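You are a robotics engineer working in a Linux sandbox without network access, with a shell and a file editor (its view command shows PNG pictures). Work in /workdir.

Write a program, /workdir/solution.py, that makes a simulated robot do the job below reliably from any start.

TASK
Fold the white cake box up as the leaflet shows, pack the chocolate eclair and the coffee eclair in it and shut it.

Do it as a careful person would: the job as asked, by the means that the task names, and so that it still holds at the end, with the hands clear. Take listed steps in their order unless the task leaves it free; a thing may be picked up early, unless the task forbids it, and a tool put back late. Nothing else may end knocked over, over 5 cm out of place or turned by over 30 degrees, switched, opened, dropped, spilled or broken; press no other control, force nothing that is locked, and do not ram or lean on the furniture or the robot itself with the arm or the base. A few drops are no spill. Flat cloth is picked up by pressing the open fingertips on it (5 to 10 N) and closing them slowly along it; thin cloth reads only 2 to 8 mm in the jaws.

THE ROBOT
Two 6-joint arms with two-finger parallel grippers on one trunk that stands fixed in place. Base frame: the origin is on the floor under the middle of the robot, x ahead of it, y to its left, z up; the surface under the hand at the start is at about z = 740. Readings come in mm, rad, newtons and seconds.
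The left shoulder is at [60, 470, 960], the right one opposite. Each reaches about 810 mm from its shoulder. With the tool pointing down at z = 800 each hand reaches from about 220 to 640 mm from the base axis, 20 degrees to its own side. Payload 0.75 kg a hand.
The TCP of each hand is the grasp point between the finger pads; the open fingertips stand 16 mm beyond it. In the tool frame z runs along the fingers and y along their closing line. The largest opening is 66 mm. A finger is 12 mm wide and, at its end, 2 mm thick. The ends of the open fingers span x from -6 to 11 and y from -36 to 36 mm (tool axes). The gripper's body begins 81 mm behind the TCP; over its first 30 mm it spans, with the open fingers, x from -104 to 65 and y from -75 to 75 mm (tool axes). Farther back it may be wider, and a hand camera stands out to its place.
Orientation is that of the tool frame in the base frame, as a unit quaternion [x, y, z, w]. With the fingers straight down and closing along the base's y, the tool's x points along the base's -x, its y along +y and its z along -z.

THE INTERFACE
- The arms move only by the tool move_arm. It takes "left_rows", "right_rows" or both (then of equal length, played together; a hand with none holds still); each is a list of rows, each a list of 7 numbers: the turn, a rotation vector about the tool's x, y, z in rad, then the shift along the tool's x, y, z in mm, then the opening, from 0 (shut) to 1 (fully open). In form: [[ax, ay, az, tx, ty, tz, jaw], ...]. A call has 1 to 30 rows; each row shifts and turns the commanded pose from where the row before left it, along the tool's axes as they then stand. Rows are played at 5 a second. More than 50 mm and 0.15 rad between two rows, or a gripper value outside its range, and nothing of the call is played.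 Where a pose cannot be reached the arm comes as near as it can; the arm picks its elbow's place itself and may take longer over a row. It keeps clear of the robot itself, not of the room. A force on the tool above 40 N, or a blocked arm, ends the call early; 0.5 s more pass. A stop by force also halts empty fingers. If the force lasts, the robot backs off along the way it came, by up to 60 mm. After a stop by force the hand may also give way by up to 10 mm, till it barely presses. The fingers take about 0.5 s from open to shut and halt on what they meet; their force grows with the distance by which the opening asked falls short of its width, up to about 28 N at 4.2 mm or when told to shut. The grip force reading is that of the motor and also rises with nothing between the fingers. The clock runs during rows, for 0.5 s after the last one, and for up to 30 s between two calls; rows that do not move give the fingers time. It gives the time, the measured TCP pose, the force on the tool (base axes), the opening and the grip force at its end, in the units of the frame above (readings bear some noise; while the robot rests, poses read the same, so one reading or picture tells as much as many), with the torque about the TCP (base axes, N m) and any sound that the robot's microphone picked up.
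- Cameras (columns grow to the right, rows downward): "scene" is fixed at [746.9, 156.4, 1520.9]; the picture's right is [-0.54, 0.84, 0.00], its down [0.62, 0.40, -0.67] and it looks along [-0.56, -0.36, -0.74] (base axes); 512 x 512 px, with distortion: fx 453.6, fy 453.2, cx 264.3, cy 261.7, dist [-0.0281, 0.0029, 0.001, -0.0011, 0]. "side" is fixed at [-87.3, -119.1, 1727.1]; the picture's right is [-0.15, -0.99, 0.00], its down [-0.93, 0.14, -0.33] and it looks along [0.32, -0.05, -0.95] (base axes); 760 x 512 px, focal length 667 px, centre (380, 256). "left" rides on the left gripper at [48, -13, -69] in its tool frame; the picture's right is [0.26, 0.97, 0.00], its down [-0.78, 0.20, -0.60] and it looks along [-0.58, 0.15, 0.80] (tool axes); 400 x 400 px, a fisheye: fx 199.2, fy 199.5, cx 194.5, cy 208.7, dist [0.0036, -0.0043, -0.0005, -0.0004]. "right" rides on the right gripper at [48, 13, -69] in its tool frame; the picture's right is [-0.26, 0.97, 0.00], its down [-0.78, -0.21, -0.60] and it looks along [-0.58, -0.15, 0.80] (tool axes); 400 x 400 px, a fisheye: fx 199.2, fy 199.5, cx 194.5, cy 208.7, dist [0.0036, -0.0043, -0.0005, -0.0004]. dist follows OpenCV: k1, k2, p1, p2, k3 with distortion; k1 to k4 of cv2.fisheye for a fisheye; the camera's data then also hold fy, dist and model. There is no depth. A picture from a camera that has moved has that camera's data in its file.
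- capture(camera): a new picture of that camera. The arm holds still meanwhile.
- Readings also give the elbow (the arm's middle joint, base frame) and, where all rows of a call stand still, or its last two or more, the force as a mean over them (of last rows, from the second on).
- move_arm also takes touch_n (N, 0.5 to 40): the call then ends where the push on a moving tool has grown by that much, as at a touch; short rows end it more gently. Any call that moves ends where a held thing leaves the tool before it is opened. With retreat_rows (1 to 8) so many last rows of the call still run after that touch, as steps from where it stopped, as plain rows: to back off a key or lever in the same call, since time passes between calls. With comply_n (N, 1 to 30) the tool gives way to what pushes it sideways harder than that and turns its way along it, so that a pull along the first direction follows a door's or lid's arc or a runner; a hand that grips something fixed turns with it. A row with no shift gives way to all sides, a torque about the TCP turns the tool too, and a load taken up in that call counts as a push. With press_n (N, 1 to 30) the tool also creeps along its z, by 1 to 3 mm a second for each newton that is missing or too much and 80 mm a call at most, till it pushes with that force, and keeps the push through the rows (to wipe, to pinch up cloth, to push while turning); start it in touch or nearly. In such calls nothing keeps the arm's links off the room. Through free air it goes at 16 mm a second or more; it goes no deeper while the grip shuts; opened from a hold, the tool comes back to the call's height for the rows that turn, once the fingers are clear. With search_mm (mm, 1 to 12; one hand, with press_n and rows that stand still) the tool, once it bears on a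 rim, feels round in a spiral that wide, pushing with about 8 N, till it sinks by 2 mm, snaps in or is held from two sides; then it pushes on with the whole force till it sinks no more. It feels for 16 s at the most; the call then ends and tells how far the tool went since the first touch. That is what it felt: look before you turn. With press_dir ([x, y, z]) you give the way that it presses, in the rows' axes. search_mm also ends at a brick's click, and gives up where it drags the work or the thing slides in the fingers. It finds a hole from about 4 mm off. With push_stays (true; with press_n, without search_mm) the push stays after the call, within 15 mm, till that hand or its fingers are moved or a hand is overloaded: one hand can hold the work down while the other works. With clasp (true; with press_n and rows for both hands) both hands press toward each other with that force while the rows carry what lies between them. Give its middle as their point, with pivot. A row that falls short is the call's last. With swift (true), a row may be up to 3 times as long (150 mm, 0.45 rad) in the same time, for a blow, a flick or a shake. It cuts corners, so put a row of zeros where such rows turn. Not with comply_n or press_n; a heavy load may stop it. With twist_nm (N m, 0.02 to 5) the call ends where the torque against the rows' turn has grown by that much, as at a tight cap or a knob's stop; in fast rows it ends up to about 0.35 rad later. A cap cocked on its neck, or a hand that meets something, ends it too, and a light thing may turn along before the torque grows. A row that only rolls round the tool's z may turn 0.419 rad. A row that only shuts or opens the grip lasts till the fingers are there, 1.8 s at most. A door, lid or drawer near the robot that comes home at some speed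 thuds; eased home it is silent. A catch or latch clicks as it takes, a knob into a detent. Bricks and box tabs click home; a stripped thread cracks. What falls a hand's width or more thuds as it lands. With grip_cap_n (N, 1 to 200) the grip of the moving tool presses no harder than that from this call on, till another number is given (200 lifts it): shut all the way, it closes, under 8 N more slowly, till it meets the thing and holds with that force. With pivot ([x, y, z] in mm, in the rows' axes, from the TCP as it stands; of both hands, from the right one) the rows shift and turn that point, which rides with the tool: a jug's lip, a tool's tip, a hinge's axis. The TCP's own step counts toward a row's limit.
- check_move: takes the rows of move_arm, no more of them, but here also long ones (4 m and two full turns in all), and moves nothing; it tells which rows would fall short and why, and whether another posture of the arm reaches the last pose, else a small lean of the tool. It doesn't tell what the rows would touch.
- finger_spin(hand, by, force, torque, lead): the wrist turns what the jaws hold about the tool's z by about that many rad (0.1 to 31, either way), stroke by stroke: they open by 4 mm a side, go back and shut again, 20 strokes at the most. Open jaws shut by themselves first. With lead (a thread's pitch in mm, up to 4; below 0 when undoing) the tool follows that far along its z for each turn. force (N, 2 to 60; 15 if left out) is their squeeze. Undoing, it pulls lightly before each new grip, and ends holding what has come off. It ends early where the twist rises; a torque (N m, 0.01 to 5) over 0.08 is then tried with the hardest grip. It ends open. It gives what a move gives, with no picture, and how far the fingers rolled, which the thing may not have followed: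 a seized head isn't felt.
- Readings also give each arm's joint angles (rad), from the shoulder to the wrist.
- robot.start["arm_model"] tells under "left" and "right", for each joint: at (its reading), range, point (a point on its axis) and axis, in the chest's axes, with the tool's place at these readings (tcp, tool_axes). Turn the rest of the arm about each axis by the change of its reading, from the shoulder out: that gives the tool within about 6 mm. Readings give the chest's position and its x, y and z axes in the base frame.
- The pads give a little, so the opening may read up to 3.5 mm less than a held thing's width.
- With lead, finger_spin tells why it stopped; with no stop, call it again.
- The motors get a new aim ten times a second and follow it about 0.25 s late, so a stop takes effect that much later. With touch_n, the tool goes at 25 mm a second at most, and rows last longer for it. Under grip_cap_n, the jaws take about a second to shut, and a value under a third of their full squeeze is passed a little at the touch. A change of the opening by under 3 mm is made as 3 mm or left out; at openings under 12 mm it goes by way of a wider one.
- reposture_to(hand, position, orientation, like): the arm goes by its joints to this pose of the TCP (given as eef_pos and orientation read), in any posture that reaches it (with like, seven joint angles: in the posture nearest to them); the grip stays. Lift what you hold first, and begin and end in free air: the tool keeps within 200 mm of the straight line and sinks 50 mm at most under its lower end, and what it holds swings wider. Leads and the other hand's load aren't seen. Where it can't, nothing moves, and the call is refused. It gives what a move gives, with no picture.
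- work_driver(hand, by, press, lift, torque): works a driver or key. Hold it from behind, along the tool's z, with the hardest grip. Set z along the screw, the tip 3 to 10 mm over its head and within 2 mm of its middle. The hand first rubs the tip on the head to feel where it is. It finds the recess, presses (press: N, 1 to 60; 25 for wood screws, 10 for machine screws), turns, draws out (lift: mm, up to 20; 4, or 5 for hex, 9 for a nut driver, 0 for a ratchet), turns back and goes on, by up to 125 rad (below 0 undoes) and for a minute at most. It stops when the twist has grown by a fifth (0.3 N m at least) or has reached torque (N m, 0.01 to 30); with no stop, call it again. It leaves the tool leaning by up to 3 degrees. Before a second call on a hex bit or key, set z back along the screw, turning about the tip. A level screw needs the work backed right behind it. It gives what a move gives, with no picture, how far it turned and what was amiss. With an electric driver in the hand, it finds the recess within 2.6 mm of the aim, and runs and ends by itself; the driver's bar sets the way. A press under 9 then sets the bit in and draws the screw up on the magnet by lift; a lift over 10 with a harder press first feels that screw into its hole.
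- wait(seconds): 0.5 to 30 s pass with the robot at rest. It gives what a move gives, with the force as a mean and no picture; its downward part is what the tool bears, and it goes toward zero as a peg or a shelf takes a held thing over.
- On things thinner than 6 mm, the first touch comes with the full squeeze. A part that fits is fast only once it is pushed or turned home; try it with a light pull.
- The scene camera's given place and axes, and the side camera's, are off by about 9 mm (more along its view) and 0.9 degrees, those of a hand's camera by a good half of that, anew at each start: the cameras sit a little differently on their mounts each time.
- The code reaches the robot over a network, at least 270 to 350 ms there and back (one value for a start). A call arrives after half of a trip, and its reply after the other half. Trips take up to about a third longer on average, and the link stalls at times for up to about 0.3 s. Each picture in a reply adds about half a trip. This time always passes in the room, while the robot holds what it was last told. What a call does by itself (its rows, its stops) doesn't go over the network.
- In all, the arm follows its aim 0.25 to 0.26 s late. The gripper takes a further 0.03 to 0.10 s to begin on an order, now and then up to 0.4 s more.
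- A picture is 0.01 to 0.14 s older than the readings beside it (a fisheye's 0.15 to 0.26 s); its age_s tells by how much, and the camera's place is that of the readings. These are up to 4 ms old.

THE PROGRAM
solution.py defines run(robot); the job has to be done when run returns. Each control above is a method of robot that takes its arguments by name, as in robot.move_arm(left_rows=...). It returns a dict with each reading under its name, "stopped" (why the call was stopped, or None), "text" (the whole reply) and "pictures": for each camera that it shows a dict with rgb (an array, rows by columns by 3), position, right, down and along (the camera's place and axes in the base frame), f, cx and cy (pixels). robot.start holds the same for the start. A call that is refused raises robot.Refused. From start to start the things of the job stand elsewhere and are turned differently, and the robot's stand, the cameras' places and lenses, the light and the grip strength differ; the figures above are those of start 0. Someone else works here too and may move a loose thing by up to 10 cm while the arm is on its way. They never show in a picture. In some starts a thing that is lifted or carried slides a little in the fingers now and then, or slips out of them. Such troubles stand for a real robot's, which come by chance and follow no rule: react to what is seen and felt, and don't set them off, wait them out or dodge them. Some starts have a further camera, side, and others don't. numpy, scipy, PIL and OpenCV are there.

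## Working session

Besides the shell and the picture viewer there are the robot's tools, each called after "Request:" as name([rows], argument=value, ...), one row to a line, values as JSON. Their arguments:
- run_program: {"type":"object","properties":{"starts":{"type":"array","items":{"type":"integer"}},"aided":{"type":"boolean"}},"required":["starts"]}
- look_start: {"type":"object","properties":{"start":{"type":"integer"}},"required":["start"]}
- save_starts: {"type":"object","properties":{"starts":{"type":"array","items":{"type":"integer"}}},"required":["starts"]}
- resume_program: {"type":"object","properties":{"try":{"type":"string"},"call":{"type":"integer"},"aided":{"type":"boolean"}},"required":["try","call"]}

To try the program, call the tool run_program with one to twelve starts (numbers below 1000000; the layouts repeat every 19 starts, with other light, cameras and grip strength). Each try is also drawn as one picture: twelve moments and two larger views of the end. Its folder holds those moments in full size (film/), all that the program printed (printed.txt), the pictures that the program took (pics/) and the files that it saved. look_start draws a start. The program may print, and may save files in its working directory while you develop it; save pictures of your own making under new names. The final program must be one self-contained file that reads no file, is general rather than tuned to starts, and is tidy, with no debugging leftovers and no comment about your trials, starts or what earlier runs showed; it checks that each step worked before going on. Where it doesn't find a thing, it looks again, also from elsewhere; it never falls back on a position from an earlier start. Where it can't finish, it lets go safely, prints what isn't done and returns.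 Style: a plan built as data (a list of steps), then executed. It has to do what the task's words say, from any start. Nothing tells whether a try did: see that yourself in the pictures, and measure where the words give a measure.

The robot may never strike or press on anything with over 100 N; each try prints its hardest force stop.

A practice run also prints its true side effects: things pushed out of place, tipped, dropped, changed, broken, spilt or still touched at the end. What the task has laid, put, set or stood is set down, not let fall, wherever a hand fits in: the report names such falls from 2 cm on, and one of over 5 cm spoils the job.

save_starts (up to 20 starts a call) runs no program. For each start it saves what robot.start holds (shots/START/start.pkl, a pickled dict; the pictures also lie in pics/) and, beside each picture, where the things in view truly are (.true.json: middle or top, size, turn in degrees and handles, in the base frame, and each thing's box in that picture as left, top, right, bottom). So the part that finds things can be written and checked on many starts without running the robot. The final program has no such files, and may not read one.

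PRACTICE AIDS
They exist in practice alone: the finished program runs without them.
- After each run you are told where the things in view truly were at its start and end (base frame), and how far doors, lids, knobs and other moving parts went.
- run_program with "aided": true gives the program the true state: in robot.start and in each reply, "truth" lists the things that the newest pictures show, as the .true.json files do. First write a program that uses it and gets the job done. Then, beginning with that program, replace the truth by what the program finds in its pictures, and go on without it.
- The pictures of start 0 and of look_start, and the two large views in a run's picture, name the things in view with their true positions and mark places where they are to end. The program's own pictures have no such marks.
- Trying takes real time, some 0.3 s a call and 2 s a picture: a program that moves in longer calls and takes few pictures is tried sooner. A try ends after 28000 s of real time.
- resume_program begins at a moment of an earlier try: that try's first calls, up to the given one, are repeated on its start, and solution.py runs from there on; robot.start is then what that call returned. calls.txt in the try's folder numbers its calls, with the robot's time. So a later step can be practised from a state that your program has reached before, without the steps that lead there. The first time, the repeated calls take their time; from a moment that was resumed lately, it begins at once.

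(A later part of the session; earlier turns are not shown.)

```bash
cd /workdir; wc -l dev/*.py; nproc; free -g
```

```text
    21 dev/cal.py
    81 dev/calib.py
    39 dev/cam.py
    13 dev/ed.py
   299 dev/job.py
   117 dev/kin.py
    48 dev/lg.py
    13 dev/maps.py
    15 dev/mk.py
   114 dev/model.py
    19 dev/mont.py
   495 dev/ops.py
   116 dev/plan.py
   252 dev/rig.py
   292 dev/see.py
    93 dev/shim.py
    10 dev/tr.py
    76 dev/util.py
  2113 total
2
               total        used        free      shared  buff/cache   available
Mem:               3           0           3           0           0           3
Swap:              0           0           0
```

```bash
cd /workdir/dev; cat model.py rig.py
```

```text
# ---------------------------------------------------------------- the box

# The flat blank in the box frame: u across (away from the robot), v toward the front wall, z up.
BOARD = 3.0
HALF_PANELS = {
    # name: (parent, hinge point, hinge axis, outline of the half at u > 0)
    "base": (None, None, None, [(0, 86.6), (81.5, 86.6), (81.5, -86.6), (0, -86.6)]),
    "front": ("base", (0, 86.6), X, [(0, 135.6), (81.5, 135.6), (81.5, 86.6), (0, 86.6)]),
    "top": ("front", (0, 135.6), X, [(0, 142.3), (79, 142.3), (79, 135.6), (0, 135.6)]),
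    "inner": ("top", (0, 142.3), X, [(0, 188.5), (27, 188.5), (29, 192), (61, 192), (63, 188.5),
                                     (76.3, 188.5), (79, 142.3), (0, 142.3)]),
    "back": ("base", (0, -86.6), -X, [(0, -86.6), (81.5, -86.6), (81.5, -135.5), (0, -135.5)]),
    "lid": ("back", (0, -135.5), -X, [(0, -135.5), (77.2, -135.5), (77.2, -299.1), (0, -299.1)]),
    "flap": ("lid", (0, -299.1), -X, [(0, -299.1), (72, -299.1), (60, -339), (0, -339)]),
}
PAIRED_PANELS = {
    "side": ("base", (81.5, 0), -Y, [(81.5, 83.3), (130.5, 83.3), (130.5, -83.3), (81.5, -83.3)]),
    "front ear": ("side", (0, 83.3), X, [(84.5, 83.3), (84.5, 142), (118, 142), (129, 122), (129, 83.3)]),
    "back ear": ("side", (0, -83.3), -X, [(84.5, -83.3), (129, -83.3), (129, -119), (118, -139.5),
                                          (84.5, -139.5)]),
    "wing": ("lid", (77.2, 0), -Y, [(77.2, -142), (87, -146), (97, -156), (108, -171), (117, -187),
                                    (117, -277), (77.2, -292)]),
}
SIDES = {"far": 1, "near": -1}


def build_panels():
    panels = {}
    for name, (parent, point, axis, half) in HALF_PANELS.items():
        panels[name] = (parent, point, axis, np.array(half[1:-1] + [(-u, v) for u, v in half[-2:0:-1]], float))
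    for side, sign in SIDES.items():
        for name, (parent, point, axis, outline) in PAIRED_PANELS.items():
            panels[f"{side} {name}"] = (f"{side} side" if parent == "side" else parent, (point[0] * sign, point[1]),
                                        axis * [1, sign, 1], np.array(outline[::sign], float) * [sign, 1])
    return panels


PANELS = build_panels()


def panel_poses(angles):
    """For each panel, where its flat points get to (box frame) at these crease angles in degrees."""
    poses = {}
    for name, (parent, point, axis, _) in PANELS.items():
        if parent is None:
            poses[name] = np.eye(4)
        else:
            R, c = rot(axis * np.radians(angles.get(name, 0.0))), np.array([*point, BOARD / 2])
            poses[name] = poses[parent] @ pose(R, c - R @ c)
    return poses


def along_outline(corners, step):
    """Points round a polygon, its corners among them, and the outline's direction at each."""
    points, ways = [], []
    for a, b in zip(corners, np.roll(corners, -1, 0)):
        count = max(1, round(np.linalg.norm(b - a) / step))
        points += [a + (b - a) * k / count for k in range(count)]
        ways += [unit(b - a)] * count
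    return np.array(points), np.array(ways)


def build_rim():
    """Points on the rims of all flat panels: for each its panel, the point and the rim's direction."""
    names, points, ways = [], [], []
    for name, (_, _, _, outline) in PANELS.items():
        p, w = along_outline(np.column_stack([outline, np.zeros(len(outline))]), 7.0)
        names, points, ways = names + [name] * len(p), points + [p], ways + [w]
    return np.array(names), np.concatenate(points), np.concatenate(ways)


RIM_PANEL, RIM, RIM_WAY = build_rim()
RIM_INDEX = np.array([list(PANELS).index(name) for name in RIM_PANEL])


def with_children(names):
    """These panels and all that hang on them."""
    names = set(names)
    for name, (parent, *_) in PANELS.items():
        if parent in names:
            names.add(name)
    return names


def rim_poses(place, angles):
    """For each rim point, the pose of its panel in the base frame."""
    return (on_table(place) @ np.array(list(panel_poses(angles).values())))[RIM_INDEX]


def carried(poses, points):
    return np.einsum("nij,nj->ni", poses[:, :3, :3], points) + poses[:, :3, 3]


class Box:
    """The box as it is believed to be: its place on the table, and its creases' angles with their doubts."""

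    def __init__(self, place):
        self.place = np.array(place, float)
        self.angles = {name: 0.0 for name in PANELS if name != "base"}
        self.doubts = dict.fromkeys(self.angles, 0.0)

    def expect(self, name, angle, doubt):
        self.angles[name], self.doubts[name] = float(angle), doubt

    def rim(self):
        return carried(rim_poses(self.place, self.angles), RIM)

    def polygons(self, names, angles=None):
        """Both faces of these panels, in the base frame."""
        poses = rim_poses(self.place, angles or self.angles)
        faces = [carried(poses, RIM + Z * z) for z in (0, BOARD)]
        return [face[RIM_PANEL == name] for name in names for face in faces]


# ---------------------------------------------------------------- moving the hands

HANDS = ("left", "right")
SPAN = 66.0
REACH = 598.0
DOWN = np.diag([-1.0, 1.0, -1.0])
SOFTNESS = np.radians([0.45, 0.22, 0.2, 0.25, 0.25, 1.0])


class Blocked(Exception):
    """An attempt cannot go on; the step may be tried again."""


def down(yaw=0.0, lean=(0.0, 0.0)):
    """Fingers down, turned by yaw about the vertical, then swung by so many degrees to point toward lean."""
    return rot(np.cross(np.radians([lean[0], lean[1], 0.0]), Z)) @ turn_z(yaw) @ DOWN


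def by_finger(R, point, sign, gap):
    """The pose that puts the tip of the finger on the tool's sign * y side at a point."""
    return pose(R, np.asarray(point, float) - R[:, 1] * sign * gap / 2)


def between(A, B, t):
    return pose(A[:3, :3] @ rot(rotvec(A[:3, :3].T @ B[:3, :3]) * t), A[:3, 3] + (B[:3, 3] - A[:3, 3]) * t)


def apart(A, B):
    return np.linalg.norm(B[:3, 3] - A[:3, 3]), np.linalg.norm(rotvec(A[:3, :3].T @ B[:3, :3]))


def shifted(T, by):
    return pose(T[:3, :3], T[:3, 3] + by)


def at_height(T, z):
    return shifted(T, Z * (z - T[2, 3]))


class Arm:
    """One arm: its calibration, and the commands that bring the true fingertips to a pose.

    A push (newtons, base axes) is made by commanding the soft joints beyond the pose."""

    def __init__(self, name):
        self.name = name
        self.offsets, self.mount = np.zeros(6), MOUNT[name]
        self.q = self.command = self.aim = None
        self.adrift = True
        self.gap = self.width = SPAN
        self.way, self.trim = np.zeros(6), np.zeros(6)
        self.push, self.load = np.zeros(3), np.zeros(3)

    def tip(self):
        return forward(self.name, self.q + self.offsets) @ TIP

    def camera(self):
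        return forward(self.name, self.q + self.offsets) @ self.mount

    def joints_for(self, T):
        q = inverse(self.name, T @ inv(TIP))
        return None if q is None else q - self.offsets

    def stretch(self, T):
        """From the shoulder to the wrist."""
        return apply(T, [-TIP[0, 3], 0, -TIP[2, 3] - HAND_LENGTH]) - SHOULDER[self.name]

    def within_reach(self, T):
        stretch = self.stretch(T)
        return shifted(T, -unit(stretch) * max(0.0, np.linalg.norm(stretch) - REACH))

    def slack(self, q):
        """By how much each joint sags under the arm's weight, and by how much friction holds it back."""
        T, points, axes = chain(self.name, q)
        hand = T[:3, 3] - 100 * T[:3, 2]

        def lever(point, joint):
            return axes[joint] @ np.cross(Z, point - points[joint]) / 1000

        shoulder = 0.6 * lever(points[2], 1) + 0.8 * lever(points[3], 1) + lever(hand, 1)
        elbow = 0.8 * lever(points[3], 2) + lever(hand, 2)
        sag = [0, -1.32 * shoulder, -0.4 * elbow, -6 * lever(hand, 3), -3 * lever(hand, 4), 0]
        return np.radians(sag), np.radians([0.1, 0.08 + 0.68 * shoulder, 0.3, 0.1, 0.11, 0.1])

    def rebase(self):
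        """Takes the arm to be commanded to where it stands."""
        self.command, self.aim = forward(self.name, self.q + self.slack(self.q)[0]), self.tip()
        self.way, self.trim, self.load = np.zeros(6), np.zeros(6), np.zeros(3)
        self.adrift = True

    def row(self, T, gap):
        q, before = self.joints_for(T), self.joints_for(self.aim)
        if before is not None:
            self.way = np.clip(self.way + (q - before) / np.radians(0.12), -1, 1)
        sag, friction = self.slack(q)
        self.load = self.load + np.clip(self.push - self.load, -7, 7)
        give = SOFTNESS * (jacobian(self.name, q)[:3].T @ self.load) / 1000
        step = untwist(inv(self.command) @ forward(self.name, q + sag + friction * self.way + give + self.trim))
        step /= max(1.0, np.linalg.norm(step[:3]) / 0.148, np.linalg.norm(step[3:]) / 49)
        self.command, self.aim, self.gap = self.command @ twist(step), T, gap
        return [float(x) for x in (*step, np.clip(gap / SPAN, 0, 1))]

    def parts(self, A, B):
        """Into how many rows the way from A to B has to be split."""
        distance, angle = apart(A, B)
        a, b = self.joints_for(A), self.joints_for(B)
        turn = 0 if a is None or b is None else np.abs(a - b).max()
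        return int(np.ceil(max(distance / 32, angle / 0.115, turn / 0.17, 1) - 1e-6))

    def course(self, stops, step=28.0, turn=0.09):
        """Evenly spaced poses and openings through the stops, each a pose or a pose with an opening."""
        A, gap, out = self.aim, self.gap, []
        for stop in stops:
            B, to = stop if isinstance(stop, tuple) else (stop, gap)
            distance, angle = apart(A, B)
            count = int(np.ceil(max(distance / step, angle / turn, abs(to - gap) / 22, 1) - 1e-6))
            out += [(between(A, B, k / count), gap + (to - gap) * k / count) for k in range(1, count + 1)]
            A, gap = B, to
        return out

    def swing(self, T, gap):
        """A course to T in which all joints turn evenly, and the tips stay above the straight line."""
        a, b = self.joints_for(self.aim), self.joints_for(T)
        if a is None or b is None:
            return self.course([(T, gap)])
        count, out = self.parts(self.aim, T), []
        for t in np.arange(1, count + 1) / count:
            P = forward(self.name, a + (b - a) * t + self.offsets) @ TIP
            line = self.aim[2, 3] + (T[2, 3] - self.aim[2, 3]) * t
            out.append((self.within_reach(at_height(P, max(P[2, 3], line))), self.gap + (gap - self.gap) * t))
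        return out


class Rig:
    """The robot, moved by the poses of its fingertips."""

    def __init__(self, robot):
        self.robot = robot
        self.arms = {name: Arm(name) for name in HANDS}
        self.clicks = 0
        self.note(robot.start)
        for arm in self.arms.values():
            arm.rebase()

    def note(self, reply):
        for name, arm in self.arms.items():
            if f"{name}_joint angles" in reply:
                arm.q = np.delete(np.array(reply[f"{name}_joint angles"], float), 2)
                arm.width = reply[f"{name}_grip_width"]
        for heard in re.findall(r"heard:.*", reply.get("text", "")):
            self.clicks += heard.count("click")
        return reply

    def call(self, control, **arguments):
        try:
            return self.note(getattr(self.robot, control)(**arguments))
        except self.robot.Refused as refusal:
            raise Blocked(f"{control} was refused: {refusal}") from None

    def wait(self, seconds):
        self.call("wait", seconds=seconds)

    def anchor(self, hand):
        """In free air: gives the arm an absolute command where it is, so that the commanded pose is known."""
        arm = self.arms[hand]
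        arm.rebase()
        self.call("reposture_to", hand=hand, position=arm.command[:3, 3].tolist(),
                  orientation=Rotation.from_matrix(arm.command[:3, :3]).as_quat().tolist())
        arm.aim, arm.adrift = arm.tip(), False

    def refine(self, courses):
        """Pads the courses to one length, and splits the rows in which a joint would turn too far."""
        out = {hand: [(self.arms[hand].aim, None)] for hand in courses}
        for k in range(max(map(len, courses.values()))):
            goals = {hand: course[min(k, len(course) - 1)] for hand, course in courses.items()}
            parts = max(self.arms[hand].parts(out[hand][-1][0], T) for hand, (T, _) in goals.items())
            for hand, (T, gap) in goals.items():
                out[hand] += [(between(out[hand][-1][0], T, i / parts), gap) for i in range(1, parts + 1)]
        for hand, course in out.items():
            if any(self.arms[hand].joints_for(T) is None for T, _ in course[1:]):
                raise Blocked(f"out of the {hand} hand's reach")
        return {hand: course[1:] for hand, course in out.items()}

    def play(self, courses, rest=1, patience=3, **options):
        """Plays lists of (pose, opening) for one hand or both, going on after so many stops."""
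        courses = {hand: course + course[-1:] * rest for hand, course in self.refine(courses).items()}
        while any(courses.values()):
            rows = {f"{hand}_rows": [self.arms[hand].row(*goal) for goal in course[:30]]
                    for hand, course in courses.items()}
            reply = self.call("move_arm", **rows, **options)
            if "out of reach" in reply["text"]:
                for hand in courses:
                    self.arms[hand].rebase()
                raise Blocked("a pose was out of reach")
            if reply["stopped"]:
                courses, patience = self.take_up(courses, reply["stopped"]), patience - 1
                if patience < 0:
                    raise Blocked(reply["stopped"])
                courses = self.refine(courses)
            else:
                courses = {hand: course[30:] for hand, course in courses.items()}

    def take_up(self, courses, stop):
        """What is left to play after a stop, which takes the push off both hands."""
        row = re.search(r"row (\d+)", stop)
        done = int(row.group(1)) - 1 if row else min(30, *map(len, courses.values())) - 1
        left = {}
        for hand, arm in self.arms.items():
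            if hand in courses:
                left[hand] = [(arm.within_reach(arm.tip()), courses[hand][done][1])] * 3 + courses[hand][done:]
            elif arm.push.any():
                left[hand] = [(arm.aim, arm.gap)]
            arm.rebase()
        return left

    def go(self, hand, *stops, step=28.0, turn=0.09, **options):
        self.play({hand: self.arms[hand].course(stops, step, turn)}, **options)

    def follow(self, hand, course, **options):
        """Plays a course against a load, trimming the command by what the hand lags."""
        arm = self.arms[hand]
        for first in range(0, len(course), 7):
            self.play({hand: course[first:first + 7]}, **options)
            arm.trim = np.clip(arm.trim + 0.6 * (arm.joints_for(arm.aim) - arm.q), -0.03, 0.03)

    def error(self, hand):
        arm = self.arms[hand]
        return arm.tip()[:3, 3] - arm.aim[:3, 3]

    def settle(self, hand):
        """In free air: trims the command till the fingertips are where they were sent."""
        arm = self.arms[hand]
        for _ in range(2):
            if np.linalg.norm(self.error(hand)) > 1.5:
                arm.trim = np.clip(arm.trim + 0.8 * (arm.joints_for(arm.aim) - arm.q), -0.02, 0.02)
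                self.go(hand, arm.aim)

    def rise(self, hand, height, **options):
        arm = self.arms[hand]
        if arm.aim[2, 3] < TABLE + height - 2:
            self.go(hand, arm.within_reach(at_height(arm.aim, TABLE + height)), **options)

    def travel(self, hand, T, gap=None, height=100.0, rest=1):
        """Up to a height over the table, and from there through free air to T."""
        arm = self.arms[hand]
        self.rise(hand, height, rest=0)
        if arm.adrift:
            self.anchor(hand)
        arm.trim = np.zeros(6)
        self.play({hand: arm.swing(arm.within_reach(T), arm.gap if gap is None else gap)}, rest, patience=0)
```

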